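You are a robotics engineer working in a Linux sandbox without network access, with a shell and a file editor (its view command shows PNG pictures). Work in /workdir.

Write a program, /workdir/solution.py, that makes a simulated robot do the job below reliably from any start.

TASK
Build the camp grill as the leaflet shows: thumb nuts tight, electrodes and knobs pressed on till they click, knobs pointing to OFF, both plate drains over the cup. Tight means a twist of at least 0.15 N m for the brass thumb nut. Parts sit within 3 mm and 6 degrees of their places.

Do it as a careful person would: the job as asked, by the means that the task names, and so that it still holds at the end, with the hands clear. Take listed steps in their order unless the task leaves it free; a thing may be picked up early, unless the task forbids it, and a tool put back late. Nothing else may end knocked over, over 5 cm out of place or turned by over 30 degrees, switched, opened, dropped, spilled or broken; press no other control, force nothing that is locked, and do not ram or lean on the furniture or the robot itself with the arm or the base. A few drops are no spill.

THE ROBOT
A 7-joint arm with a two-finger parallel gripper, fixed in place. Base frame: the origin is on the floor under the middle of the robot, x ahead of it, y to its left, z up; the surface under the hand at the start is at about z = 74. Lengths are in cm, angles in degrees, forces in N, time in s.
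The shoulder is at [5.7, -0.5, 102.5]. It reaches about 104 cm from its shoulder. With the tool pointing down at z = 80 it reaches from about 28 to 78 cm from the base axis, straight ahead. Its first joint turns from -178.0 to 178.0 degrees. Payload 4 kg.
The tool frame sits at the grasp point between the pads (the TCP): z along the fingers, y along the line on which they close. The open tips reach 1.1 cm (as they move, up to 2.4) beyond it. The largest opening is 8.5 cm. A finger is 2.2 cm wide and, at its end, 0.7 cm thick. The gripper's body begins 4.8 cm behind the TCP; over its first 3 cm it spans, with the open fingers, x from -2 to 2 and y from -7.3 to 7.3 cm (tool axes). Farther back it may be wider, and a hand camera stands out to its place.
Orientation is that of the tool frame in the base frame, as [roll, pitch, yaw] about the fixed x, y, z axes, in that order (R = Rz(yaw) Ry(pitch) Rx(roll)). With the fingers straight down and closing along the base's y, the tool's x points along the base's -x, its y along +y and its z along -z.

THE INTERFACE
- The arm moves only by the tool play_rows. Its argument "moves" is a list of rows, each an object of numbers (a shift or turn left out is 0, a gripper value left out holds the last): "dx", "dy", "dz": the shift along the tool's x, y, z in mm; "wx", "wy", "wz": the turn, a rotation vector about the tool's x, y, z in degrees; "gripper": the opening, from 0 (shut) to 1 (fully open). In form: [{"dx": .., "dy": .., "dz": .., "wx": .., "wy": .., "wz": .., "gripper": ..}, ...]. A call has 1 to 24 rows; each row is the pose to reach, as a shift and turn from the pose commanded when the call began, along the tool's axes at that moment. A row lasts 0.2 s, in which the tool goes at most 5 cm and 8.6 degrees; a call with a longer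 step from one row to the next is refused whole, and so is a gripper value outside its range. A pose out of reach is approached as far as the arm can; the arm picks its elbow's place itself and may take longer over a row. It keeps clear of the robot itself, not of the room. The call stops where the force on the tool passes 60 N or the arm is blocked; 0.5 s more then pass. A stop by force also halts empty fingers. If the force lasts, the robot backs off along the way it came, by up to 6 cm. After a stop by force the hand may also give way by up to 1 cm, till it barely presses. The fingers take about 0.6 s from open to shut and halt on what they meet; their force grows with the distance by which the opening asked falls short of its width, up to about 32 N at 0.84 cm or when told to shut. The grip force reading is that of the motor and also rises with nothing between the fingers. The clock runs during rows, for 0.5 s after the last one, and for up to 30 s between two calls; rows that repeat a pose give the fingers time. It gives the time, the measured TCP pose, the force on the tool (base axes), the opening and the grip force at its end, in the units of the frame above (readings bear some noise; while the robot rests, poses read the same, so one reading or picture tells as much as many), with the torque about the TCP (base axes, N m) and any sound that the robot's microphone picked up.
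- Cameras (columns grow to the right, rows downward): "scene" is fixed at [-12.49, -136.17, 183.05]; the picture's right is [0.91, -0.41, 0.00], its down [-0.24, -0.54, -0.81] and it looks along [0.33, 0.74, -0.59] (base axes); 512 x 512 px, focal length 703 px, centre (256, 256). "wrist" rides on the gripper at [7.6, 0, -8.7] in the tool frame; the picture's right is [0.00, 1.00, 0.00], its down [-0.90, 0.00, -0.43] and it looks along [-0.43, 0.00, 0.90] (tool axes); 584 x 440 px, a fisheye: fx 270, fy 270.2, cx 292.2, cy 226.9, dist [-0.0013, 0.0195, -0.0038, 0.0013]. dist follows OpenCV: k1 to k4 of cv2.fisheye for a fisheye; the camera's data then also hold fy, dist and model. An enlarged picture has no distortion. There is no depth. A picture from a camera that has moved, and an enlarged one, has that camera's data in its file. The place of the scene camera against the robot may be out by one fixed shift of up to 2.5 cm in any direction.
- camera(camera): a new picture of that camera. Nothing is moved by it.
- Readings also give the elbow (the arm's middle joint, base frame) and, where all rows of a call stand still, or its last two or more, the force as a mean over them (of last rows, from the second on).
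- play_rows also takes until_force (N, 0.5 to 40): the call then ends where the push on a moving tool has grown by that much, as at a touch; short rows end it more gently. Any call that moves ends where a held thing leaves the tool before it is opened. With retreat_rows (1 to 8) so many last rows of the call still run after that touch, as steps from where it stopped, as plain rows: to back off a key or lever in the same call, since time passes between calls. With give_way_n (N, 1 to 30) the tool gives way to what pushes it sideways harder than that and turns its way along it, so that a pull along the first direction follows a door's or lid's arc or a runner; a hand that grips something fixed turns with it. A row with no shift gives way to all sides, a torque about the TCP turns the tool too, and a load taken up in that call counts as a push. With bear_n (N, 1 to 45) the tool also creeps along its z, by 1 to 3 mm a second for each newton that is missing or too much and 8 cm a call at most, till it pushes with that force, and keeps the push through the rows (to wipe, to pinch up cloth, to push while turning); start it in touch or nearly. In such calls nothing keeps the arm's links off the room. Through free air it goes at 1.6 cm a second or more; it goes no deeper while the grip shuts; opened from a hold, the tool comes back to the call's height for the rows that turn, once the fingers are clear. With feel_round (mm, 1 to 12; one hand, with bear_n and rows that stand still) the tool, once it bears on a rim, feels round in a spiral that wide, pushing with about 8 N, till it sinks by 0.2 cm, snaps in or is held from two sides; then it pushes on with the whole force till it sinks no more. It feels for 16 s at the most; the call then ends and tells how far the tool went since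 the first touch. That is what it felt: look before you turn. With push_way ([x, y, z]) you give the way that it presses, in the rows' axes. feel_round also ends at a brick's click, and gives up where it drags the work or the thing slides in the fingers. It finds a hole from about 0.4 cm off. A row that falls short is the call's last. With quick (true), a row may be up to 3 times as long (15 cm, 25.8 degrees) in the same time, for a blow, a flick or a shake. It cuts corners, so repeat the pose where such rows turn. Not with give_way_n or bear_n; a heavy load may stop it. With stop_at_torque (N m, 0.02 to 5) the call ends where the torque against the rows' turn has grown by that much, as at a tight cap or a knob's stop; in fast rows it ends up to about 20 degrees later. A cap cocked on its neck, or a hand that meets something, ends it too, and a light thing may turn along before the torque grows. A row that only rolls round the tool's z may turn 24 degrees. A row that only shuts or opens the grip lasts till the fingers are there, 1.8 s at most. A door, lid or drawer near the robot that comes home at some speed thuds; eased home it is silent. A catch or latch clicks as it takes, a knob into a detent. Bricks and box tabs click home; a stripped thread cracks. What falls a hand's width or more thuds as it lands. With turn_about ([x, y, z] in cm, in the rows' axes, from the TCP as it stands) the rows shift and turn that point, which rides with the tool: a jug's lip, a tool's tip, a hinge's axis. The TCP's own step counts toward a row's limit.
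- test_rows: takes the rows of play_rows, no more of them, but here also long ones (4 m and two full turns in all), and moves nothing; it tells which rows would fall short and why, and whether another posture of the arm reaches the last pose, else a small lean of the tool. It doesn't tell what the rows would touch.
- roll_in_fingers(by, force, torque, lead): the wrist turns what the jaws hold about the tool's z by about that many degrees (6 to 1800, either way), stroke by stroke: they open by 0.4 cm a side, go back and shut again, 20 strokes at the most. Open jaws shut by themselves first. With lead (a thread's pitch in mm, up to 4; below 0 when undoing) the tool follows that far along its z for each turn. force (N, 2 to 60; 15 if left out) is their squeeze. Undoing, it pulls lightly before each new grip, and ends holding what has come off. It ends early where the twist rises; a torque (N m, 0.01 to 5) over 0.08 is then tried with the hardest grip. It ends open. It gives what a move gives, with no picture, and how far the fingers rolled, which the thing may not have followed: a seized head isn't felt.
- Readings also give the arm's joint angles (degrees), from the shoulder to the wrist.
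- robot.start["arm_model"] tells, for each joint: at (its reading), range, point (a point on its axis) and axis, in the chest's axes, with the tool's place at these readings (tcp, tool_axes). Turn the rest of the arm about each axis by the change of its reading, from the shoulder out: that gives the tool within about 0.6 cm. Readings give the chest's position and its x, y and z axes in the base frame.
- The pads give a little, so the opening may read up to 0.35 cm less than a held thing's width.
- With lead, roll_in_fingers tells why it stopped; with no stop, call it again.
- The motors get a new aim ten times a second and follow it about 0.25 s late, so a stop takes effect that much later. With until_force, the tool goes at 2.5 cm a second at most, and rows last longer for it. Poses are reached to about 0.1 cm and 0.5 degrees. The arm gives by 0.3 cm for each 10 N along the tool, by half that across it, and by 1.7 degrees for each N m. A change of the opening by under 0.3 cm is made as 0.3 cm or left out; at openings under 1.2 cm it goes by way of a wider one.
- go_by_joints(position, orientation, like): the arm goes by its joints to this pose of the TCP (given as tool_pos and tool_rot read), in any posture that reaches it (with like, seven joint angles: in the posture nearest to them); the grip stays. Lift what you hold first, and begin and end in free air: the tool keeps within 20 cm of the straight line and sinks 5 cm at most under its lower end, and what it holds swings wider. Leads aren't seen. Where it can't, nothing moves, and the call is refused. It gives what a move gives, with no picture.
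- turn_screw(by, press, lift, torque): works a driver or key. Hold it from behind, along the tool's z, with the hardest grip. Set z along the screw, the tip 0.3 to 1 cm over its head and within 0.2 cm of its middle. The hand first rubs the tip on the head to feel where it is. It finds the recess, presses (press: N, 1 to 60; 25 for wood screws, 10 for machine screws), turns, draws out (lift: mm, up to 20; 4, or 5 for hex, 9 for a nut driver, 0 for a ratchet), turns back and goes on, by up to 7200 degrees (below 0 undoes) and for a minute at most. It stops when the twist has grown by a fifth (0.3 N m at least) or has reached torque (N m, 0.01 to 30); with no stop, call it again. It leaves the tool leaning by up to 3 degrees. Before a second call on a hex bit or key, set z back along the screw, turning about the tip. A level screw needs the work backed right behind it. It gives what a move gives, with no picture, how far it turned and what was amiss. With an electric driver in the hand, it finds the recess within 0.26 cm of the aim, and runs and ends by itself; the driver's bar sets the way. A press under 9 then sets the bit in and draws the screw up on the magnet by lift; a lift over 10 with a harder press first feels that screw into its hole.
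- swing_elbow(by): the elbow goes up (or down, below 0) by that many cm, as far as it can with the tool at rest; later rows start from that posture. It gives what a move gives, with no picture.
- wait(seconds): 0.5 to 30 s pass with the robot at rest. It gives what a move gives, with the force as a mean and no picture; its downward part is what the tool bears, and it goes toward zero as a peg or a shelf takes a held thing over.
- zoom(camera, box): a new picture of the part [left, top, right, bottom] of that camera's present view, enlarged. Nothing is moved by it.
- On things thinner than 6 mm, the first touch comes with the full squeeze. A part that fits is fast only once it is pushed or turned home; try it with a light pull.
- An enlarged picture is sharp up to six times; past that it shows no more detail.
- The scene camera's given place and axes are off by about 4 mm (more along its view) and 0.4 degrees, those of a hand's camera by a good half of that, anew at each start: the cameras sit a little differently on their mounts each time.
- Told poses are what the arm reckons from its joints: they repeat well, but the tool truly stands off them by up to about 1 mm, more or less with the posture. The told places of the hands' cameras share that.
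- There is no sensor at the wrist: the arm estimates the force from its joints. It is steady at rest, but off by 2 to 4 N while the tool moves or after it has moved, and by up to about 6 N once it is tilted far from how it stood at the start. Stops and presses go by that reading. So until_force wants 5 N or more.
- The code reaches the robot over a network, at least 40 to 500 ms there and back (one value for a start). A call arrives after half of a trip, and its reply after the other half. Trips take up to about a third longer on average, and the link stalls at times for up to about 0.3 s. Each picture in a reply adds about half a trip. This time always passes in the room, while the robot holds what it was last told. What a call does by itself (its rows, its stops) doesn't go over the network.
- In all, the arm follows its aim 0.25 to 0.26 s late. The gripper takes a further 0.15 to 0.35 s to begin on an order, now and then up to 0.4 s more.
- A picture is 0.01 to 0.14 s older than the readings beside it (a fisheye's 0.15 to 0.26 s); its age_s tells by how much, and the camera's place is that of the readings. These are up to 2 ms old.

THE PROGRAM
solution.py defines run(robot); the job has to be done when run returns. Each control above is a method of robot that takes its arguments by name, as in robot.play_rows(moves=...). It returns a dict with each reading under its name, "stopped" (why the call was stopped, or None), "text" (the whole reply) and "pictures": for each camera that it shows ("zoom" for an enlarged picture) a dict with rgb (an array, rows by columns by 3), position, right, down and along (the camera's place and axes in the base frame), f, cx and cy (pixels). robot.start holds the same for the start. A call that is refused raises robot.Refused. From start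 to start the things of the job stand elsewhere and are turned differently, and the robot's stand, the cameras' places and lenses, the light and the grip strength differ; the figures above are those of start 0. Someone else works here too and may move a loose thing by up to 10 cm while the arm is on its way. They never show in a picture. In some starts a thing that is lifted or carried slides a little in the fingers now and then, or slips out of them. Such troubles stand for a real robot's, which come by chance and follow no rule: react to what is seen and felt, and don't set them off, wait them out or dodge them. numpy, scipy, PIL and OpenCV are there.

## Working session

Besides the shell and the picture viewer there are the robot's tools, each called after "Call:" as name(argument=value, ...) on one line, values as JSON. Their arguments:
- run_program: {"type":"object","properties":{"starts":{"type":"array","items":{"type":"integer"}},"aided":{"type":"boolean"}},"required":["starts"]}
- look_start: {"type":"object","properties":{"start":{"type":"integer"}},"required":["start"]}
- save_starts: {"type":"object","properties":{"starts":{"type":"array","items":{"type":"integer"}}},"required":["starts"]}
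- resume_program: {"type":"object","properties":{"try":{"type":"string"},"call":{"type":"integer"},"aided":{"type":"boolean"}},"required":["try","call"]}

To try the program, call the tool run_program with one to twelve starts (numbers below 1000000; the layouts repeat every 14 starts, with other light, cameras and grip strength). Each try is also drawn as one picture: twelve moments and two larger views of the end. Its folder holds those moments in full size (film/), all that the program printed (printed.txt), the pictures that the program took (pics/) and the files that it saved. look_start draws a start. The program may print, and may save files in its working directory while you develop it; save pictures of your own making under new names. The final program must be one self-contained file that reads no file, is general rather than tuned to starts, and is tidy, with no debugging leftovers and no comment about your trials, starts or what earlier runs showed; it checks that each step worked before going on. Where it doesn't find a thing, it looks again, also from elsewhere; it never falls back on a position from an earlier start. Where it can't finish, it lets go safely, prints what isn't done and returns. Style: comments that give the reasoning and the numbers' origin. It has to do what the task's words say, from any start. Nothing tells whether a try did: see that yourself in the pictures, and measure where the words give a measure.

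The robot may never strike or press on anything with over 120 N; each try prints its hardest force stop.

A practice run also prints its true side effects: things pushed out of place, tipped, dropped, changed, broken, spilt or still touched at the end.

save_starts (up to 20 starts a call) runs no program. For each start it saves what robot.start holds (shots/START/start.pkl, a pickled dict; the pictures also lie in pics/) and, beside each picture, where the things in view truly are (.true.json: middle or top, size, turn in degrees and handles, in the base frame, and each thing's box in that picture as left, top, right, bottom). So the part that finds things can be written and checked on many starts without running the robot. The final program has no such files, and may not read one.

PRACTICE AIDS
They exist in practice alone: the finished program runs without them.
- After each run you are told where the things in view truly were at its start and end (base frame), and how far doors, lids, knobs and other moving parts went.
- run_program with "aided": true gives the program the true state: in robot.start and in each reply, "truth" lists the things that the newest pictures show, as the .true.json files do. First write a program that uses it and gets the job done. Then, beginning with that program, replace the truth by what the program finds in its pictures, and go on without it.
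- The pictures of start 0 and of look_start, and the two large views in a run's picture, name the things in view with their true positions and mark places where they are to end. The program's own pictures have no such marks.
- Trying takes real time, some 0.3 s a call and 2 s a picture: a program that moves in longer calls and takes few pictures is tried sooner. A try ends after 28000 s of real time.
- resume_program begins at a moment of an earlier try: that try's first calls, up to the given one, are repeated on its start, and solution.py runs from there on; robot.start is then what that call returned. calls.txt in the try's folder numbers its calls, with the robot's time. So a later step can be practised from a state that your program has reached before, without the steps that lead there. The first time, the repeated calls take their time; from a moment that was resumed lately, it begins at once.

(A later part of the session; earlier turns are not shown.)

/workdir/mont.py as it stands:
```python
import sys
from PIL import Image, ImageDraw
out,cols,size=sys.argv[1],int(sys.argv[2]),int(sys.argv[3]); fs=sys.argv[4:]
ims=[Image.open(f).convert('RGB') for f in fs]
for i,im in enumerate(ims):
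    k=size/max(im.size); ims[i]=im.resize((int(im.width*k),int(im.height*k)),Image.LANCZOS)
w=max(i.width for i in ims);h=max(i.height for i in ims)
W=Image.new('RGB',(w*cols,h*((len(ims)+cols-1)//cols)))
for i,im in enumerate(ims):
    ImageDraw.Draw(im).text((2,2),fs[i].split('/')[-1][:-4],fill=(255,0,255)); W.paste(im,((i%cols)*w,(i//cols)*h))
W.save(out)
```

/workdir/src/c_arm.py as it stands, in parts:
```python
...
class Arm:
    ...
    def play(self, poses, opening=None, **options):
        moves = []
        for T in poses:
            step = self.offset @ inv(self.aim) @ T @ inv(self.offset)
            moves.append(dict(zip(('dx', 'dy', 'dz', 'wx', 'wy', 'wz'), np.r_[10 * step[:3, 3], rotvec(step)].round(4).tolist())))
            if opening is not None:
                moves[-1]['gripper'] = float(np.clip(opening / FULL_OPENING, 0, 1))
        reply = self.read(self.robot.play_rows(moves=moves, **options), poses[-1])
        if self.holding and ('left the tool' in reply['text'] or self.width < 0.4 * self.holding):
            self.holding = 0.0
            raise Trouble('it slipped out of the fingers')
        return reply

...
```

```bash
cd /workdir/runs/024_start30 && cut -c1-170 log.txt | grep -v found | sed -n 18,200p
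```

```text
[60] aim (0 0) (0.04 0.06 2.15) (0.01 0.22 0.05)
[62] landed -0.22 (0.10 0.02) t 137.80 z 79.91 F (-1.10 0.40 -1.00) Tz 0.13 w 1.78  S
[66] sight (-0.02 0.02 0.07) 0.03 0.65
[66] check burner (0.08 0.07 -0.05) (0.15 0.29 0.07) 0.71
[66] take nut (0) (-13.43 70.46 77.25 0.00 0.00 -21.03) -> (2.36 49.98 81.45 0.00 0.00 -28.63)
[68] inspect nut (-0.14 -0.07 0.00) (0.00 0.00 3.37) 0.41
[70] down -0.04 (-0.05 0.00 -0.04)
[71] width 0.00 23.80
[71] TROUBLE the fingers missed the nut t 152.90 z 77.42 F (1.80 0.20 -0.90) Tz 0.03 w 0.00  
[79] take nut (0) (-18.34 68.21 77.25 0.00 0.00 -17.85) -> (2.36 49.98 81.45 0.00 0.00 -28.63)
[81] inspect nut (-0.02 -0.02 0.00) (0.00 0.00 -0.07) 0.42
[83] down -0.05 (-0.03 -0.04 -0.05)
[84] width 2.06 29.80
[89] in hand (-0.04 0.09 0.00) (-0.04 0.22 -1.30) 0.53 0.00
[89] sight (-0.00 -0.00 -0.01) 0.03 0.60
[90] aim (0 0) (0.04 -0.01 1.75) (0.01 0.09 0.14)
[92] landed 1.16 (0.07 0.02) t 185.80 z 82.73 F (1.50 1.90 0.80) Tz 0.13 w 2.06  S
[93] felt (-0.06 0.02 0.60) t 188.60 z 82.17 F (2.50 0.80 -0.80) Tz 0.18 w 2.06  S stopped in row 2: it sank and bears again, or is held from two sides; the commanded pos
[97] stroke 67.80 t 195.90 z 82.19 F (2.60 1.00 -0.40) Tz 0.29 w 2.06  S 4.10 (0.09 0.09 -0.03)
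[98] probe t 196.70 z 82.19 F (1.40 0.00 0.40) Tz 0.19 w 2.06  
[99] probe t 197.40 z 82.19 F (2.00 0.70 -0.60) Tz 0.06 w 2.06  
[100] probe t 198.10 z 82.19 F (1.50 1.00 -2.20) Tz 0.12 w 2.06  
[104] stroke 272.00 t 207.30 z 82.19 F (5.40 4.90 -1.50) Tz 0.08 w 2.06   26.80 (0.21 0.13 -0.03)
[108] stroke 452.20 t 218.50 z 82.13 F (9.70 6.70 -0.90) Tz 0.14 w 2.06   26.30 (0.29 0.29 -0.09)
[112] stroke 632.00 t 230.30 z 82.06 F (10.90 5.40 -1.00) Tz 0.12 w 2.06   26.40 (-0.01 -0.02 -0.16)
[116] stroke 812.20 t 241.10 z 82.07 F (2.30 -2.50 -1.00) Tz 0.12 w 2.06   26.90 (-0.33 -0.61 -0.16)
[120] stroke 992.60 t 253.90 z 81.98 F (-10.30 -15.80 2.00) Tz 0.08 w 2.06   27.70 (-0.61 -1.16 -0.25)
[124] stroke 1172.90 t 265.10 z 82.18 F (5.30 3.20 -0.30) Tz 0.14 w 0.00   24.70 (0.83 1.45 -0.04)
[128] stroke 1353.10 t 276.10 z 81.94 F (10.70 -1.40 -0.70) Tz 0.23 w 2.06   25.80 (0.51 -0.32 -0.28)
[132] stroke 1532.30 t 288.10 z 81.87 F (15.80 -1.80 0.00) Tz 0.14 w 2.06   26.20 (0.35 -0.11 -0.35)
[136] stroke 1712.70 t 299.10 z 81.89 F (11.00 -12.90 -1.20) Tz 0.01 w 2.06   27.10 (-0.29 -0.94 -0.34)
[140] stroke 1892.70 t 310.10 z 81.77 F (-0.70 7.50 0.70) Tz 0.27 w 0.00   26.00 (-0.60 1.61 -0.45)
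[141] probe t 310.90 z 81.74 F (2.00 6.50 1.10) Tz 0.20 w 0.00  
[142] probe t 311.60 z 81.79 F (2.00 8.40 1.00) Tz 0.24 w 0.00  
[143] probe t 312.40 z 81.76 F (-0.50 8.50 1.00) Tz 0.02 w 0.00  
[147] stroke 2096.00 t 328.50 z 82.33 F (-17.40 10.60 16.40) Tz 0.33 w 1.78   34.00 (-0.91 -0.49 0.10)
[148] probe t 329.20 z 82.33 F (-18.90 11.50 17.10) Tz 0.21 w 1.78  
[149] probe t 329.90 z 82.33 F (-13.50 16.00 12.80) Tz 0.27 w 1.78  
[150] probe t 330.70 z 82.32 F (-5.50 17.10 10.70) Tz 0.23 w 1.78  
[154] stroke 2299.60 t 347.50 z 81.32 F (-8.40 0.30 7.70) Tz 0.32 w 2.76   25.60 (-0.47 -1.25 -0.91)
[155] probe t 348.20 z 81.35 F (-11.70 -0.70 9.70) Tz 0.32 w 2.73  
[156] probe t 348.90 z 81.36 F (-15.70 1.30 10.20) Tz 0.41 w 2.73  
[157] probe t 349.70 z 81.34 F (-16.50 2.10 10.30) Tz 0.41 w 2.73  
[161] stroke 2369.80 t 364.40 z 81.53 F (0.70 -0.40 0.90) Tz 0.07 w 2.59  S -3.80 (1.22 -0.56 -0.70)
[162] probe t 365.70 z 81.53 F (1.10 0.00 -1.00) Tz 0.20 w 2.59  S
[163] probe t 366.90 z 81.54 F (0.70 -1.60 -0.40) Tz 0.23 w 2.59  S
[164] probe t 367.60 z 81.55 F (1.90 -1.30 -2.20) Tz 0.20 w 2.59  
[168] stroke 2574.50 t 377.80 z 81.76 F (-5.70 -1.20 7.50) Tz 0.20 w 2.34   35.80 (-0.34 -0.23 -0.46)
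[169] probe t 378.60 z 81.75 F (-3.30 0.30 6.10) Tz 0.10 w 2.34  
[170] probe t 379.30 z 81.74 F (-2.30 1.00 6.30) Tz 0.24 w 2.34  
[171] probe t 380.10 z 81.72 F (-2.70 -1.40 6.20) Tz 0.21 w 2.34  
[175] stroke 2778.30 t 392.80 z 81.51 F (-6.20 -7.50 6.20) Tz 0.16 w 2.55   27.30 (-0.24 -0.66 -0.72)
[176] probe t 393.60 z 81.50 F (-6.20 -8.40 5.20) Tz 0.10 w 2.55  
[177] probe t 394.40 z 81.50 F (-7.90 -5.00 6.90) Tz 0.39 w 2.55  
[178] probe t 395.80 z 81.48 F (0.40 -0.60 -1.00) Tz 0.08 w 2.55  S
[182] stroke 2911.30 t 408.40 z 81.85 F (1.30 1.50 0.70) Tz 0.12 w 2.24  S 15.30 (-0.14 -0.77 -0.37)
[183] probe t 409.20 z 81.86 F (-0.60 -0.50 2.10) Tz 0.27 w 2.24  
[184] probe t 410.10 z 81.88 F (-1.80 1.80 1.70) Tz 0.15 w 2.24  
[185] probe t 410.90 z 81.87 F (-2.60 1.30 2.90) Tz 0.22 w 2.24  
[189] stroke 3115.20 t 421.50 z 81.65 F (-4.20 -1.00 4.50) Tz 0.21 w 2.42   37.70 (0.05 -0.10 -0.57)
[190] probe t 422.20 z 81.65 F (-4.80 -1.90 5.30) Tz 0.28 w 2.42  
[191] probe t 423.00 z 81.65 F (-1.00 -2.20 4.10) Tz 0.20 w 2.42  
[192] probe t 424.10 z 81.66 F (1.70 -0.80 0.50) Tz 0.10 w 2.34  S
[193] probe t 424.80 z 81.77 F (0.90 0.10 1.80) Tz 0.23 w 2.27  
[194] probe t 425.50 z 81.84 F (1.00 -1.30 1.30) Tz 0.11 w 2.24  
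[195] probe t 426.90 z 81.89 F (0.50 -0.90 2.60) Tz 0.10 w 2.17  
[196] probe t 427.60 z 81.93 F (2.50 0.20 5.50) Tz 0.21 w 2.13  
[197] probe t 428.40 z 81.94 F (1.80 0.20 4.00) Tz 0.05 w 2.13  
[201] stroke 3337.10 t 442.70 z 81.43 F (-0.10 0.40 -0.30) Tz 0.27 w 2.55  S 33.30 (-0.03 -0.11 -0.79)
[202] probe t 443.50 z 81.44 F (0.80 -1.40 -1.60) Tz 0.06 w 2.55  
[203] probe t 444.20 z 81.43 F (1.60 1.70 -0.40) Tz 0.17 w 2.55  
[204] probe t 445.00 z 81.46 F (1.00 -0.40 -1.90) Tz 0.23 w 2.55  
[208] stroke 3541.20 t 457.20 z 81.54 F (-4.50 -2.70 6.50) Tz 0.13 w 2.48   39.70 (-0.21 -0.15 -0.68)
[209] probe t 458.00 z 81.54 F (-5.10 -2.30 6.20) Tz 0.09 w 2.48  
[210] probe t 458.70 z 81.54 F (-1.60 -1.00 5.70) Tz 0.17 w 2.48  
[211] probe t 459.50 z 81.53 F (-0.40 -2.50 5.40) Tz 0.20 w 2.48  
[215] stroke 3745.30 t 474.30 z 81.32 F (-4.30 -4.80 8.30) Tz 0.20 w 2.62   30.70 (-0.11 -0.25 -0.90)
[216] probe t 475.00 z 81.32 F (-3.20 -6.60 6.10) Tz 0.10 w 2.62  
[217] probe t 475.80 z 81.30 F (-2.20 -3.60 6.80) Tz 0.03 w 2.62  
[218] probe t 476.50 z 81.30 F (-1.70 -4.20 5.90) Tz 0.09 w 2.62  
[218] TROUBLE the nut does not get tight t 476.50 z 81.30 F (-1.70 -4.20 5.90) Tz 0.09 w 2.62  
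[227] take nut (0) (2.37 49.92 82.04 -0.16 0.19 -28.37) -> (2.36 49.98 81.45 0.00 0.00 -28.63)
[229] inspect nut (0.01 -0.51 0.00) (0.00 -0.00 7.53) 0.48
[231] down 0.02 (-0.03 -0.00 0.02)
[232] width 2.06 29.60
[236] stroke 179.90 t 509.60 z 82.18 F (-0.50 0.40 -0.50) Tz 0.23 w 2.06   43.40 (-0.03 -0.05 -0.05)
[240] stroke 360.30 t 520.20 z 82.14 F (-1.20 -1.50 -1.50) Tz 0.15 w 2.06   43.30 (-0.07 -0.06 -0.09)
[244] stroke 540.60 t 530.60 z 82.08 F (-1.70 -1.70 -1.80) Tz 0.04 w 2.06   44.00 (-0.04 -0.01 -0.15)
[248] stroke 721.00 t 541.40 z 82.02 F (-0.20 -2.40 -2.10) Tz 0.17 w 2.06   43.80 (-0.04 -0.04 -0.21)
[252] stroke 901.10 t 552.00 z 82.03 F (-2.10 -0.50 -1.70) Tz 0.10 w 2.06   43.30 (-0.05 -0.03 -0.20)
[256] stroke 1047.80 t 562.00 z 82.00 F (1.00 0.50 -0.20) Tz 0.03 w 2.06  S 35.90 (-0.03 -0.09 -0.23)
[257] probe t 562.70 z 82.00 F (-0.20 1.10 -3.00) Tz 0.39 w 2.06  
[258] probe t 563.50 z 82.00 F (0.70 0.50 -1.30) Tz 0.34 w 2.13  
[259] probe t 564.20 z 81.95 F (1.90 0.30 -1.50) Tz 0.72 w 2.13  
[260] probe t 565.00 z 81.95 F (1.90 1.90 -2.30) Tz 0.69 w 2.27  
[260] tight 1078.90
[262] take nut (0) (-32.44 71.17 77.25 0.00 0.00 1.74) -> (19.60 51.94 81.45 0.00 0.00 14.13)
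[264] inspect nut (-0.07 -0.05 0.00) (0.00 0.00 -2.04) 0.46
[266] down -0.01 (0.08 0.03 -0.01)
[267] width 2.06 29.80
[273] in hand (0.05 0.01 0.00) (-0.17 0.73 -0.52) 0.55 0.00
[273] sight (0.16 -0.47 0.06) -0.58 0.60
[274] aim (0 0) (0.07 -0.03 1.67) (0.05 -0.01 -0.13)
[277] landed 0.52 (-0.05 -0.03) t 596.00 z 82.21 F (-0.60 0.30 -0.10) Tz 0.16 w 2.06  S
[281] stroke 180.00 t 607.40 z 82.19 F (4.20 3.70 -0.60) Tz 0.15 w 2.06   37.00 (0.10 0.04 -0.03)
[285] stroke 360.20 t 620.80 z 82.15 F (5.20 3.50 -2.50) Tz 0.22 w 2.06   37.30 (0.12 0.08 -0.07)
[289] stroke 539.90 t 631.70 z 82.04 F (4.30 3.30 -1.00) Tz 0.08 w 2.06   36.20 (0.10 0.11 -0.18)
[293] stroke 719.70 t 642.70 z 82.09 F (6.70 3.80 -0.30) Tz -0.06 w 2.06   35.50 (0.13 0.14 -0.13)
[297] stroke 899.60 t 653.70 z 81.99 F (9.10 6.60 -0.50) Tz 0.18 w 2.06   35.00 (0.10 0.32 -0.23)
[301] stroke 1078.80 t 664.70 z 82.08 F (10.90 14.40 -2.30) Tz 0.24 w 2.06   34.30 (0.05 0.50 -0.14)
[305] stroke 1165.80 t 674.70 z 81.95 F (1.90 -0.30 0.00) Tz 0.02 w 2.06  S 9.60 (-0.73 -0.26 -0.27)
[306] probe t 675.50 z 81.94 F (0.50 2.20 -0.40) Tz 0.06 w 2.06  
[307] probe t 676.20 z 81.93 F (1.60 5.50 0.50) Tz -0.10 w 2.06  
[308] probe t 677.00 z 81.94 F (1.30 6.70 -0.40) Tz 0.20 w 2.06  
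[312] stroke 1369.80 t 686.80 z 81.99 F (4.70 3.30 1.40) Tz 0.04 w 2.06   31.00 (0.09 -0.15 -0.23)
[316] stroke 1550.10 t 698.00 z 81.81 F (6.30 -1.30 -1.60) Tz 0.02 w 2.06   30.00 (0.15 -0.33 -0.41)
[320] stroke 1730.50 t 709.30 z 81.82 F (4.70 -7.50 -1.30) Tz 0.09 w 2.06   29.40 (0.06 -0.57 -0.40)
[324] stroke 1911.00 t 721.10 z 81.79 F (-1.90 -15.20 1.60) Tz 0.11 w 2.06   28.70 (-0.42 -0.50 -0.43)
[325] probe t 721.80 z 81.77 F (-5.70 -15.90 1.10) Tz 0.18 w 2.06  
[326] probe t 722.50 z 81.78 F (-6.40 -15.40 2.10) Tz 0.19 w 2.06  
[327] probe t 723.30 z 81.77 F (-5.90 -15.90 0.30) Tz 0.05 w 2.06  
[331] stroke 2001.80 t 732.70 z 81.82 F (-0.70 1.20 -0.10) Tz 0.17 w 2.06  S 1.60 (0.62 0.66 -0.41)
[332] probe t 733.50 z 81.83 F (0.00 -2.20 -0.40) Tz 0.29 w 2.06  
[333] probe t 734.20 z 81.81 F (-1.20 -2.40 -0.80) Tz 0.23 w 2.06  
[334] probe t 735.00 z 81.79 F (-0.70 -5.60 0.40) Tz 0.30 w 2.06  
[338] stroke 2205.70 t 745.60 z 81.72 F (-11.60 -2.70 3.50) Tz 0.12 w 2.06   23.00 (-0.59 0.30 -0.50)
[339] probe t 746.30 z 81.71 F (-11.40 -2.40 2.50) Tz 0.14 w 2.06  
[340] probe t 747.10 z 81.72 F (-10.80 -3.70 1.70) Tz 0.32 w 2.06  
[341] probe t 747.90 z 81.72 F (-9.10 -2.30 2.80) Tz 0.18 w 2.06  
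[345] stroke 2409.60 t 759.30 z 81.72 F (-18.70 0.10 7.60) Tz 0.27 w 2.06   28.80 (-0.62 0.10 -0.50)
[346] probe t 760.10 z 81.71 F (-20.80 -1.30 7.80) Tz 0.10 w 2.06  
[347] probe t 760.80 z 81.70 F (-22.40 -3.60 9.20) Tz 0.30 w 2.06  
[348] probe t 761.50 z 81.70 F (-21.60 -2.40 6.30) Tz 0.06 w 2.06  
[352] stroke 2613.60 t 773.80 z 81.54 F (-16.60 7.60 2.60) Tz 0.07 w 2.06   18.60 (0.25 0.82 -0.68)
[353] probe t 774.50 z 81.53 F (-14.90 7.30 2.90) Tz 0.21 w 2.06  
[354] probe t 775.20 z 81.54 F (-11.20 10.30 0.80) Tz 0.18 w 2.06  
[355] probe t 776.00 z 81.56 F (-9.70 11.20 0.50) Tz 0.04 w 2.06  
[359] stroke 2816.30 t 787.40 z 81.58 F (8.90 14.50 -1.40) Tz 0.29 w 2.06   24.60 (1.16 0.13 -0.64)
[360] probe t 788.30 z 81.59 F (8.30 13.00 -1.20) Tz 0.29 w 2.06  
[361] probe t 789.00 z 81.57 F (10.80 13.60 -2.30) Tz 0.32 w 2.06  
[362] probe t 789.80 z 81.59 F (12.50 10.90 -1.80) Tz 0.28 w 2.13  
[363] probe t 790.50 z 81.57 F (15.00 8.80 -2.40) Tz 0.57 w 2.13  
[364] probe t 791.20 z 81.60 F (14.50 9.90 -2.40) Tz 0.56 w 2.17  
[364] tight 2856.20
[366] take electrode (0) (-56.56 41.78 76.58 26.99 29.52 -42.43) -> (18.31 44.83 79.54 -35.61 35.10 -134.58)
[368] inspect electrode (0.05 0.09 0.00) (-0.00 0.00 0.48) 0.59
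[370] down -0.02 (-0.04 0.02 -0.02)
[371] width 1.29 30.10
[378] in hand (-0.18 0.09 -0.02) (-0.11 1.00 0.51) 0.52 0.00
[378] sight (-0.11 -0.10 -0.00) 0.02 0.04
[379] aim (0 0) (-0.01 0.02 1.86) (-0.09 0.05 -0.14)
[381] landed 0.03 (-0.01 0.02) t 827.00 z 79.93 F (0.40 0.70 -2.60) Tz 0.06 w 1.29  S
[382] press 10 t 829.00 z 79.94 F (0.30 1.00 -3.00) Tz 0.17 w 1.29  S
[383] press 15 t 831.30 z 79.94 F (-0.30 1.20 -2.50) Tz 0.21 w 1.29  S
[384] press 21 t 834.30 z 79.95 F (0.60 1.40 -4.00) Tz 0.16 w 1.29  S
[385] press 28 t 837.50 z 79.94 F (-4.40 -0.20 21.70) Tz 0.14 w 1.29  
[387] pull True t 840.20 z 79.94 F (1.60 1.70 2.40) Tz 0.04 w 1.29  
[390] take electrode (1) (-9.16 70.90 76.63 11.77 -32.96 -160.35) -> (6.35 43.89 79.47 40.63 37.07 132.38)
[392] inspect electrode (-0.01 0.03 0.00) (-0.00 0.00 -0.32) 0.57
[394] down 0.01 (0.00 0.07 0.01)
[395] width 1.29 29.80
[404] in hand (-0.32 -0.13 0.03) (0.69 1.52 -0.31) 0.48 0.00
[404] sight (0.14 -0.29 0.03) 0.05 0.15
[405] aim (0 0) (0.00 0.03 1.85) (0.06 0.11 0.20)
[407] landed 1.32 (0.03 -0.03) t 886.00 z 81.34 F (1.40 2.10 -0.70) Tz 0.43 w 1.29  S
[408] felt (0.09 -0.03 1.09) t 903.20 z 81.11 F (-1.00 5.10 5.60) Tz 0.39 w 1.29   chest axes: [[1.0, 0.0, 0.0001], [0.0, 1.0, 0.0], [-0.0001, 0.0, 1.0]]
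[411] in hand (0.02 0.01 0.06) (0.09 -6.07 0.17) 0.49 0.00
[411] sight (0.18 -0.33 0.02) 0.06 0.12
[412] aim (0 0) (-0.01 0.06 1.80) (0.26 0.12 0.06)
[414] landed 1.04 (0.07 0.02) t 910.30 z 80.91 F (1.40 3.90 1.20) Tz 0.55 w 1.29  S
[415] felt (-0.32 -0.47 -0.01) t 927.90 z 79.86 F (2.80 4.00 1.90) Tz 0.72 w 1.29  S stopped in row 2: it sank and bears again, or is held from two sides; the commanded p
[416] press 10 t 929.80 z 79.85 F (1.80 4.40 1.00) Tz 0.67 w 1.29  S
[417] press 15 t 932.10 z 79.85 F (1.60 4.80 0.60) Tz 0.64 w 1.29  S
[418] press 21 t 934.70 z 79.85 F (1.30 4.10 0.00) Tz 0.52 w 1.29  S
[419] press 28 t 937.60 z 79.84 F (1.00 3.80 -1.20) Tz 0.52 w 1.29  S
[422] pull True t 941.90 z 80.38 F (1.00 3.10 2.70) Tz 0.26 w 1.29  S
```

```bash
cd /workdir/runs/024_start28 && sed -n '/^\[77\]/,/^\[113\]/p' replies.txt | cut -c1-200 | sed 's/play_rows//; s/{[^}]*}//'
```

```text
[77]  6  190.70 (50.45 12.65 82.18) (-179.80 0.50 29.60) F (-2.60 1.00 1.60) T (-0.21 -0.38 0.22) w 2.08 J (13 37 -4 100 3 43 11) (stopped in row 3: the force on the tool ch
[78]  1  192.10 (50.45 12.65 82.18) (-179.80 0.50 29.60) F (-2.50 1.10 1.00) T (-0.23 -0.36 0.22) w 3.20 J (13 37 -4 100 3 43 11) ()
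[79]  8  194.50 (50.64 12.77 82.25) (-179.70 0.00 89.80) F (-1.20 2.40 -0.10) T (-0.36 -0.16 -0.08) w 3.20 J (2 39 -21 100 18 45 58) ()
[80]  1  195.70 (50.54 12.80 82.26) (-179.50 0.10 89.70) F (-3.40 2.70 1.00) T (-0.34 0.00 -0.04) w 2.08 J (2 39 -21 100 18 45 58) ()
[81]  17  200.70 (50.50 12.57 82.17) (-179.90 0.00 -90.20) F (0.70 0.80 -0.50) T (-0.45 -0.26 0.16) w 2.08 J (34 38 28 102 -24 46 -84) ()
[82]  1  201.90 (50.39 12.67 82.19) (-179.90 0.00 -90.40) F (-2.20 1.60 -0.70) T (-0.27 -0.41 0.07) w 3.20 J (34 38 29 102 -24 46 -84) ()
[83]  19  206.50 (50.57 12.83 82.17) (-179.70 0.00 89.80) F (-0.50 2.20 0.30) T (-0.40 -0.08 0.01) w 3.20 J (2 39 -21 100 19 45 57) ()
[84]  1  207.80 (50.51 12.83 82.20) (-179.60 0.00 89.80) F (-2.60 1.60 1.10) T (-0.30 -0.04 -0.03) w 2.08 J (2 39 -22 100 19 45 57) ()
[85]  17  212.40 (50.49 12.58 82.12) (-179.80 -0.20 -90.50) F (3.60 0.30 -0.90) T (-0.24 0.07 0.10) w 2.08 J (35 39 29 102 -25 46 -84) ()
[86]  1  214.20 (50.49 12.58 82.12) (-179.80 -0.20 -90.80) F (-0.20 2.20 -0.90) T (-0.29 -0.03 0.09) w 3.20 J (35 39 30 102 -25 46 -84) ()
[87]  19  218.90 (50.54 12.86 82.15) (179.90 0.10 89.70) F (-0.70 1.10 -0.50) T (-0.15 -0.14 0.01) w 3.20 J (2 39 -21 100 19 44 57) ()
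[88]  1  220.20 (50.52 12.95 82.09) (-179.90 -0.20 89.80) F (-0.20 0.80 0.30) T (-0.08 -0.14 0.04) w 2.08 J (2 39 -21 100 18 44 58) ()
[89]  17  224.40 (50.50 12.44 82.05) (-179.80 0.00 -90.30) F (2.40 -1.10 -1.00) T (-0.30 -0.02 0.02) w 2.08 J (34 38 28 102 -24 45 -84) ()
[90]  1  225.80 (50.40 12.70 82.08) (-179.90 0.10 -90.30) F (0.00 2.70 -1.10) T (-0.39 -0.05 -0.03) w 3.20 J (34 38 28 102 -25 46 -84) ()
[91]  19  230.40 (50.52 12.88 82.08) (-179.80 -0.20 89.90) F (-0.60 3.40 2.30) T (-0.38 -0.16 -0.11) w 3.20 J (2 39 -22 100 19 44 57) ()
[92]  1  231.70 (50.51 12.89 82.08) (-179.80 -0.20 89.90) F (-0.40 3.40 2.50) T (-0.37 -0.16 -0.11) w 2.08 J (2 39 -22 100 19 44 57) ()
[93]  17  238.30 (50.49 12.52 82.04) (-179.80 0.00 -90.40) F (2.20 -0.30 0.40) T (-0.21 -0.21 0.01) w 2.08 J (35 39 29 102 -25 46 -84) ()
[94]  1  240.10 (50.48 12.51 82.03) (-179.90 0.00 -90.60) F (-1.70 1.70 0.30) T (-0.23 -0.21 0.00) w 3.20 J (35 39 29 102 -25 46 -84) ()
[95]  19  244.70 (50.48 12.96 82.04) (-179.80 0.00 89.80) F (-3.10 1.20 0.40) T (-0.27 -0.57 0.07) w 3.20 J (2 39 -21 100 19 44 57) ()
[96]  1  246.30 (50.51 12.96 82.05) (-179.90 0.00 89.80) F (-2.00 1.40 0.30) T (-0.34 -0.54 0.06) w 2.08 J (2 39 -21 100 19 44 57) ()
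[97]  17  250.50 (50.50 12.42 81.99) (-179.90 -0.20 -90.50) F (4.30 -3.60 -0.10) T (-0.40 -0.11 -0.01) w 2.08 J (34 39 28 102 -24 45 -84) ()
[98]  1  252.30 (50.50 12.42 81.99) (-179.90 -0.10 -90.60) F (-0.10 2.00 0.00) T (-0.29 0.01 -0.01) w 3.20 J (34 39 28 102 -24 45 -84) ()
[99]  19  256.90 (50.31 13.17 82.01) (-179.40 -0.20 90.20) F (-1.10 0.70 0.00) T (-0.08 -0.22 -0.02) w 3.20 J (2 39 -22 100 19 45 57) ()
[100]  1  258.50 (50.52 13.21 82.09) (-179.70 -0.30 90.10) F (1.60 0.80 -0.40) T (-0.21 -0.37 -0.01) w 2.08 J (2 39 -22 100 19 45 57) ()
[101]  17  264.70 (50.51 12.20 82.04) (-179.90 -0.50 -90.50) F (4.00 -11.50 -0.30) T (-0.41 -0.28 0.08) w 2.08 J (34 38 28 102 -24 45 -85) ()
[102]  1  266.50 (50.51 12.19 82.04) (-179.90 -0.40 -90.50) F (-0.20 1.20 -0.20) T (-0.19 -0.03 0.08) w 3.20 J (34 38 28 102 -24 45 -85) ()
[103]  19  271.10 (50.22 13.70 81.93) (-179.50 -0.60 90.10) F (-1.70 2.10 0.60) T (-0.38 -0.30 -0.03) w 3.16 J (2 40 -23 100 19 45 56) ()
[104]  1  272.50 (50.48 13.69 82.01) (-179.90 -0.60 90.00) F (3.20 2.60 0.40) T (-0.49 -0.15 0.02) w 2.12 J (2 39 -23 100 20 44 56) ()
[105]  17  277.90 (49.97 12.29 81.94) (179.20 -0.40 -90.60) F (-4.80 -14.90 5.40) T (-0.73 -0.21 0.07) w 2.08 J (34 39 27 102 -23 46 -85) ()
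[106]  1  279.70 (49.97 12.28 81.95) (179.20 -0.50 -90.60) F (-1.00 3.30 1.70) T (-0.33 -0.21 0.02) w 3.16 J (34 38 28 102 -23 46 -85) ()
[107]  19  284.20 (50.52 14.03 81.84) (179.90 -1.10 90.00) F (-3.00 1.10 0.30) T (-0.40 -0.13 0.03) w 3.20 J (1 40 -25 100 21 44 55) ()
[108]  1  285.80 (49.99 14.06 81.90) (-179.30 -1.00 90.00) F (-13.40 0.40 5.40) T (-0.17 0.11 -0.02) w 2.08 J (1 40 -25 100 21 45 55) ()
[109]  17  290.80 (49.97 12.57 81.76) (179.50 -0.20 -90.10) F (-13.70 -19.40 3.70) T (-0.61 -0.32 -0.03) w 2.08 J (33 38 26 102 -22 45 -86) ()
[110]  1  292.70 (49.97 12.57 81.77) (179.50 -0.30 -90.00) F (-3.10 0.70 0.60) T (-0.19 -0.49 -0.11) w 3.16 J (33 38 26 102 -22 45 -86) ()
[111]  19  297.30 (50.58 14.16 81.83) (-179.90 -1.20 90.10) F (-9.20 1.90 1.20) T (-0.24 -0.19 -0.11) w 3.28 J (1 40 -25 100 21 44 55) ()
[112]  1  298.70 (50.02 14.23 81.85) (-179.30 -1.10 90.30) F (-19.40 2.70 4.30) T (-0.22 -0.13 -0.18) w 2.16 J (1 40 -25 100 21 45 55) ()
[113]  17  302.20 (51.02 12.73 81.80) (-179.70 -0.50 -22.60) F (-1.00 3.80 0.40) T (-0.62 -0.07 0.04) w 2.08 J (20 37 7 101 -6 42 -33) (stopped in row 12: the torque g
```

```bash
cd /workdir/runs/024_start28 && ls | grep -v '^o0' ; head -c 1500 calls.txt; echo; grep -rhoE "stopped in row [0-9]+: .*" /workdir/runs/0*/printed.txt /workdir/runs/0*/calls.txt /workdir/runs/0*/*.txt | sed 's/row [0-9]*//' | cut -c1-330 | sort | uniq -c | sort -rn | head -20
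```

```text
calls.txt
film
film.png
fits.pkl
log.txt
pics
printed.txt
replies.txt
solution.py
1 5.4 s go_by_joints
2 9.9 s go_by_joints
3 10.2 s camera
4 12.8 s go_by_joints
5 13.2 s camera
6 15.8 s go_by_joints
7 16.1 s camera
8 18.8 s go_by_joints
9 19.1 s camera
10 21.7 s go_by_joints
11 22.0 s camera
12 24.6 s go_by_joints
13 24.9 s camera
14 27.5 s go_by_joints
15 27.8 s camera
16 30.6 s go_by_joints
17 30.9 s camera
18 40.1 s go_by_joints
19 40.3 s zoom
20 47.5 s go_by_joints
21 47.8 s zoom
22 55.0 s go_by_joints
23 55.4 s zoom
24 62.5 s go_by_joints
25 62.9 s zoom
26 66.4 s play_rows
27 66.7 s zoom
28 81.0 s go_by_joints
29 88.6 s play_rows
30 88.9 s zoom
31 91.2 s play_rows
32 95.2 s play_rows
33 96.6 s play_rows
34 98.2 s play_rows
35 100.3 s play_rows
36 103.4 s play_rows
37 106.9 s play_rows
38 109.5 s play_rows
39 109.8 s zoom
40 111.7 s play_rows
41 114.7 s play_rows
42 116.1 s play_rows
43 117.5 s play_rows
44 120.0 s play_rows
45 122.1 s play_rows
46 122.4 s zoom
47 128.9 s play_rows
48 130.6 s swing_elbow
49 130.9 s zoom
50 134.3 s play_rows
51 138.3 s play_rows
52 139.8 s play_rows
53 141.4 s play_rows
54 143.5 s play_rows
55 148.3 s play_rows
56 151.1 s play_rows
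57 151.4 s zoom
58 153.1 s play_rows
59 156.4 s play_rows
60 157.9 s play_rows
61 159.3 s play_rows
62 161.8 s play_rows
63 164.0 s play_rows
64 164.3 s zoom
65 167.6 s play_rows
66 167.9 s zoom
67 169.5 s play_rows
68 173.6 s play_rows
69 175.0 s play_rows
70 176.6 s play_rows
71 178.6 s play_rows
72 183.5 s play_rows
73 185.3 s play_rows
74 185.6 s zoom
75 187.2 s play_rows
76 189.2 s play
    207 stopped in : the force on the tool changed by as much as was asked; the commanded pose now lies on the ro)
     25 stopped in : the force on the tool changed by as much as was asked; the commanded pose now lies on the r)
     18 stopped in : the torque grew by the amount asked; the commanded pose is now the measured one)
     12 stopped in : the held thing left the tool; the commanded pose is now the measured one)
      4 stopped in : the force on the tool changed by as much as was asked; the commanded pose now lies on the row's line, as far along as the tool got
      2 stopped in : the held thing left the tool; the commanded pose is now the measured one
      2 stopped in : it sank and bears again, or is held from two sides; the commanded pose is now the measured one
      2 stopped in : it sank and bears again, or is held from two sides; the commanded pose is now the measured o)
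```

```bash
cd /workdir/runs/024_start30 && sed -n '/^\[377\]/,/^\[389\]/p' replies.txt | cut -c1-260 | sed 's/play_rows//; s/J ([^)]*)//'; grep -h heard /workdir/runs/*/replies.txt /workdir/runs/016_start2/*.txt | cut -c1-250 | head; ls /workdir/runs/016_start2 | head -30
```

```text
[377]  5 {'until_force': 8} 821.60 (48.55 14.12 81.80) (180.00 -50.20 -116.40) F (1.00 1.80 -3.60) T (-0.83 0.23 0.11) w 1.29  ()
[379]  4 {} 823.20 (48.44 13.84 81.76) (179.50 -49.10 -115.60) F (1.40 1.00 -2.20) T (-0.62 0.17 0.13) w 1.29  ()
[380]  10 {'until_force': 5} 825.80 (48.42 13.85 79.94) (179.50 -49.00 -115.60) F (0.40 0.60 -3.40) T (-0.71 -0.07 0.02) w 1.29  (stopped in row 10: the force on the tool changed by as much as was asked; the commanded pose now
[381]  3 {'until_force': 5} 827.00 (48.44 13.84 79.93) (179.40 -49.10 -115.40) F (0.40 0.70 -2.60) T (-0.59 0.10 0.06) w 1.29  (stopped in row 3: the force on the tool changed by as much as was asked; the commanded pose now li
[382]  13 {'until_force': 10} 829.00 (48.44 13.85 79.94) (179.40 -49.00 -115.40) F (0.30 1.00 -3.00) T (-0.63 0.01 0.17) w 1.29  (stopped in row 7: the force on the tool changed by as much as was asked; the commanded pose now 
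[383]  13 {'until_force': 15} 831.30 (48.45 13.86 79.94) (179.40 -49.00 -115.40) F (-0.30 1.20 -2.50) T (-0.72 0.02 0.21) w 1.29  (stopped in row 9: the force on the tool changed by as much as was asked; the commanded pose now
[384]  13 {'until_force': 21} 834.30 (48.57 13.89 79.95) (179.40 -48.90 -115.40) F (0.60 1.40 -4.00) T (-0.82 0.12 0.16) w 1.29  (stopped in row 12: the force on the tool changed by as much as was asked; the commanded pose now
[385]  13 {'until_force': 28} 837.50 (48.54 13.87 79.94) (179.70 -49.00 -115.60) F (-4.40 -0.20 21.70) T (-0.62 0.19 0.14) w 1.29  ()
[386]  2 {} 838.40 (48.54 13.87 79.94) (179.80 -49.00 -115.70) F (-2.70 0.90 21.30) T (-0.66 0.19 0.10) w 1.29  ()
[387]  6 {'until_force': 5} 840.20 (48.54 13.86 79.94) (179.60 -49.00 -115.60) F (1.60 1.70 2.40) T (-0.74 0.18 0.04) w 1.29  ()
[388]  1 {'until_force': 5} 840.90 (48.54 13.86 79.94) (179.60 -49.00 -115.60) F (1.60 1.70 2.50) T (-0.75 0.18 0.06) w 1.29  ()
[389]  1 {} 842.30 (48.53 13.88 79.94) (179.30 -49.00 -115.40) F (0.60 1.00 -4.10) T (-0.71 0.20 0.10) w 2.17  ()
[149] press (0.03 0.10 0.08) 375.80 (47.70 14.05 80.00) (179.70 39.30 93.20) F (-1.30 4.10 0.00) T (-0.15 0.03 0.00) w 1.29 J (34 52 -10 90 40 72 27) (heard: snap FSTOP9)
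[237] press (-0.02 -0.00 0.23) 542.10 (37.64 17.81 84.08) (-179.60 0.30 2.80) F (-1.00 3.10 -1.30) T (-0.36 0.07 0.10) w 1.29 J (18 26 -15 118 10 36 -37) (heard: snap FSTOP9)
[261] press (0.02 0.01 0.19) 585.10 (39.16 -0.52 84.00) (179.80 1.10 3.60) F (3.30 2.40 -0.90) T (-0.35 0.20 0.02) w 1.23 J (-11 24 -13 123 10 35 -5) (heard: snap FSTOP12)
calls.txt
ck_2.pkl
ck_3.pkl
ck_4.pkl
ck_5.pkl
ck_6.pkl
ck_7.pkl
ck_8.pkl
ck_9.pkl
film
film.png
o0065_1_nut.jpg
o0072_1_nut.jpg
o0074_1_box.jpg
o0094_1_nut.jpg
o0096_1_nut.jpg
o0103_1_nut.jpg
o0105_1_box.jpg
o0131_1_nut.jpg
o0133_1_electrode.jpg
o0141_1_electrode.jpg
o0143_1_box.jpg
o0155_1_electrode.jpg
o0159_1_electrode.jpg
o0169_1_electrode.jpg
o0171_1_box.jpg
o0183_1_electrode.jpg
o0186_1_tent.jpg
o0193_1_tent.jpg
o0195_1_box.jpg
```

View /workdir/runs/024_start30/o0378_2_box.jpg

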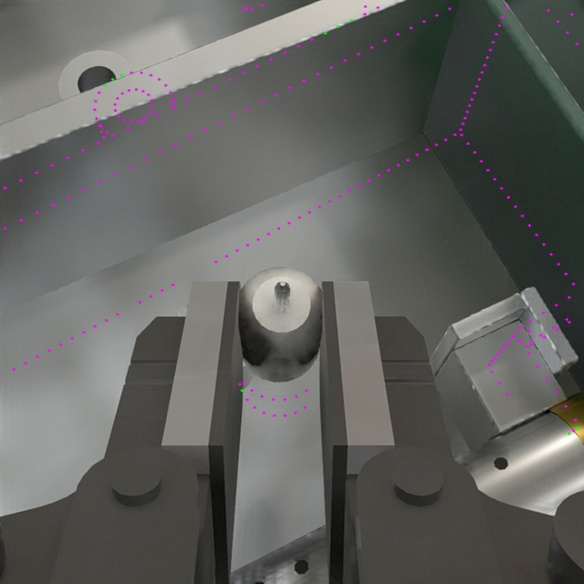

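```bash
cd /workdir/runs/024_start28 && cut -c1-150 log.txt | sed -n '/^\[230\] TROUBLE/,$p'; ls o02[5-9]* o03*
```

```text
[230] TROUBLE the nut does not get tight t 534.60 z 81.40 F (-7.70 -4.00 2.00) Tz 0.51 w 2.12  
[238] found nut (40.34 31.77) 32.93 0.12
[238] take nut (0) (15.96 46.27 82.03 0.12 -0.04 13.79) -> (16.03 46.34 81.44 0.00 0.00 13.91)
[240] inspect nut (0.43 -0.12 0.00) (0.00 0.00 9.20) 0.29
[240] TROUBLE the nut is not where it was t 551.60 z 89.23 F (-1.60 2.60 -0.10) Tz 0.17 w 8.52  
[248] found nut (40.35 31.77) 37.01 0.13
[248] found nut (36.89 31.56) 45.33 0.10
[248] take nut (0) (4.86 56.14 77.24 0.00 0.00 -9.76) -> (16.03 46.34 81.44 0.00 0.00 13.91)
[250] inspect nut (-0.08 0.01 0.00) (0.00 0.00 1.87) 0.49
[252] down -0.07 (0.02 0.05 -0.07)
[253] width 2.08 37.00
[256] TROUBLE it slipped out of the fingers t 581.10 z 87.02 F (-0.90 2.00 1.20) Tz -0.10 w 0.00  S
[264] found nut (66.99 10.56) 0.47 0.33
[264] found nut (40.86 28.65) 38.25 0.11
[264] take nut (0) (42.75 46.80 77.24 0.00 0.00 -5.75) -> (16.03 46.34 81.44 0.00 0.00 13.91)
[266] inspect nut (0.23 -0.14 0.00) (0.00 0.00 -1.81) 0.09
[266] TROUBLE the nut is not where it was t 596.00 z 84.39 F (-1.80 1.30 1.20) Tz 0.08 w 8.52  
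[274] found nut (42.69 48.25) 25.34 0.08
[274] found nut (50.30 46.43) 32.73 0.06
[274] take nut (0) (42.75 46.80 77.24 0.00 0.00 -5.75) -> (-3.34 44.59 81.44 0.00 0.00 -26.72)
[276] inspect nut (0.24 -0.15 0.00) (0.00 0.00 -1.16) 0.08
[276] TROUBLE the nut is not where it was t 611.70 z 84.43 F (-2.70 0.90 -1.60) Tz 0.06 w 8.52  
[284] found nut (50.46 46.56) 22.19 0.09
[284] found nut (42.67 48.27) 24.77 0.08
[302] found nut (50.42 49.87) 7.11 0.12
[302] found nut (43.93 54.52) 23.64 0.11
[320] found nut (50.21 49.88) 7.18 0.10
[320] found nut (43.47 55.42) 29.03 0.09
[320] TROUBLE a nut is not to be found t 680.90 z 104.16 F (-2.80 2.10 0.30) Tz 0.06 w 8.52  
[340] found nut (50.29 49.89) 7.19 0.13
[340] found nut (43.51 51.94) 7.09 0.12
[340] take nut (0) (9.82 61.91 77.24 0.00 0.00 50.65) -> (16.03 46.34 81.44 0.00 0.00 13.91)
[343] inspect nut (0.02 0.04 0.00) (0.00 0.00 -1.99) 0.26
[343] TROUBLE the nut is not where it was t 720.50 z 84.56 F (-0.80 2.10 -0.90) Tz 0.06 w 8.52  
o0250_1_nut.jpg
o0264_1_nut.jpg
o0264_2_nut.jpg
o0266_1_nut.jpg
o0274_1_nut.jpg
o0274_2_nut.jpg
o0274_3_nut.jpg
o0274_4_nut.jpg
o0276_1_nut.jpg
o0284_1_nut.jpg
o0284_2_nut.jpg
o0284_3_nut.jpg
o0284_4_nut.jpg
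o0343_1_nut.jpg
```

```bash
cd /workdir/runs/024_start28 && python3 ../../mont.py /tmp/m.png 3 400 o0343_1_nut.jpg o0250_1_nut.jpg o0240_1_nut.jpg o0266_1_nut.jpg o0066_1_nut.jpg o0074_1_nut.jpg
```

```text
(no output)
```

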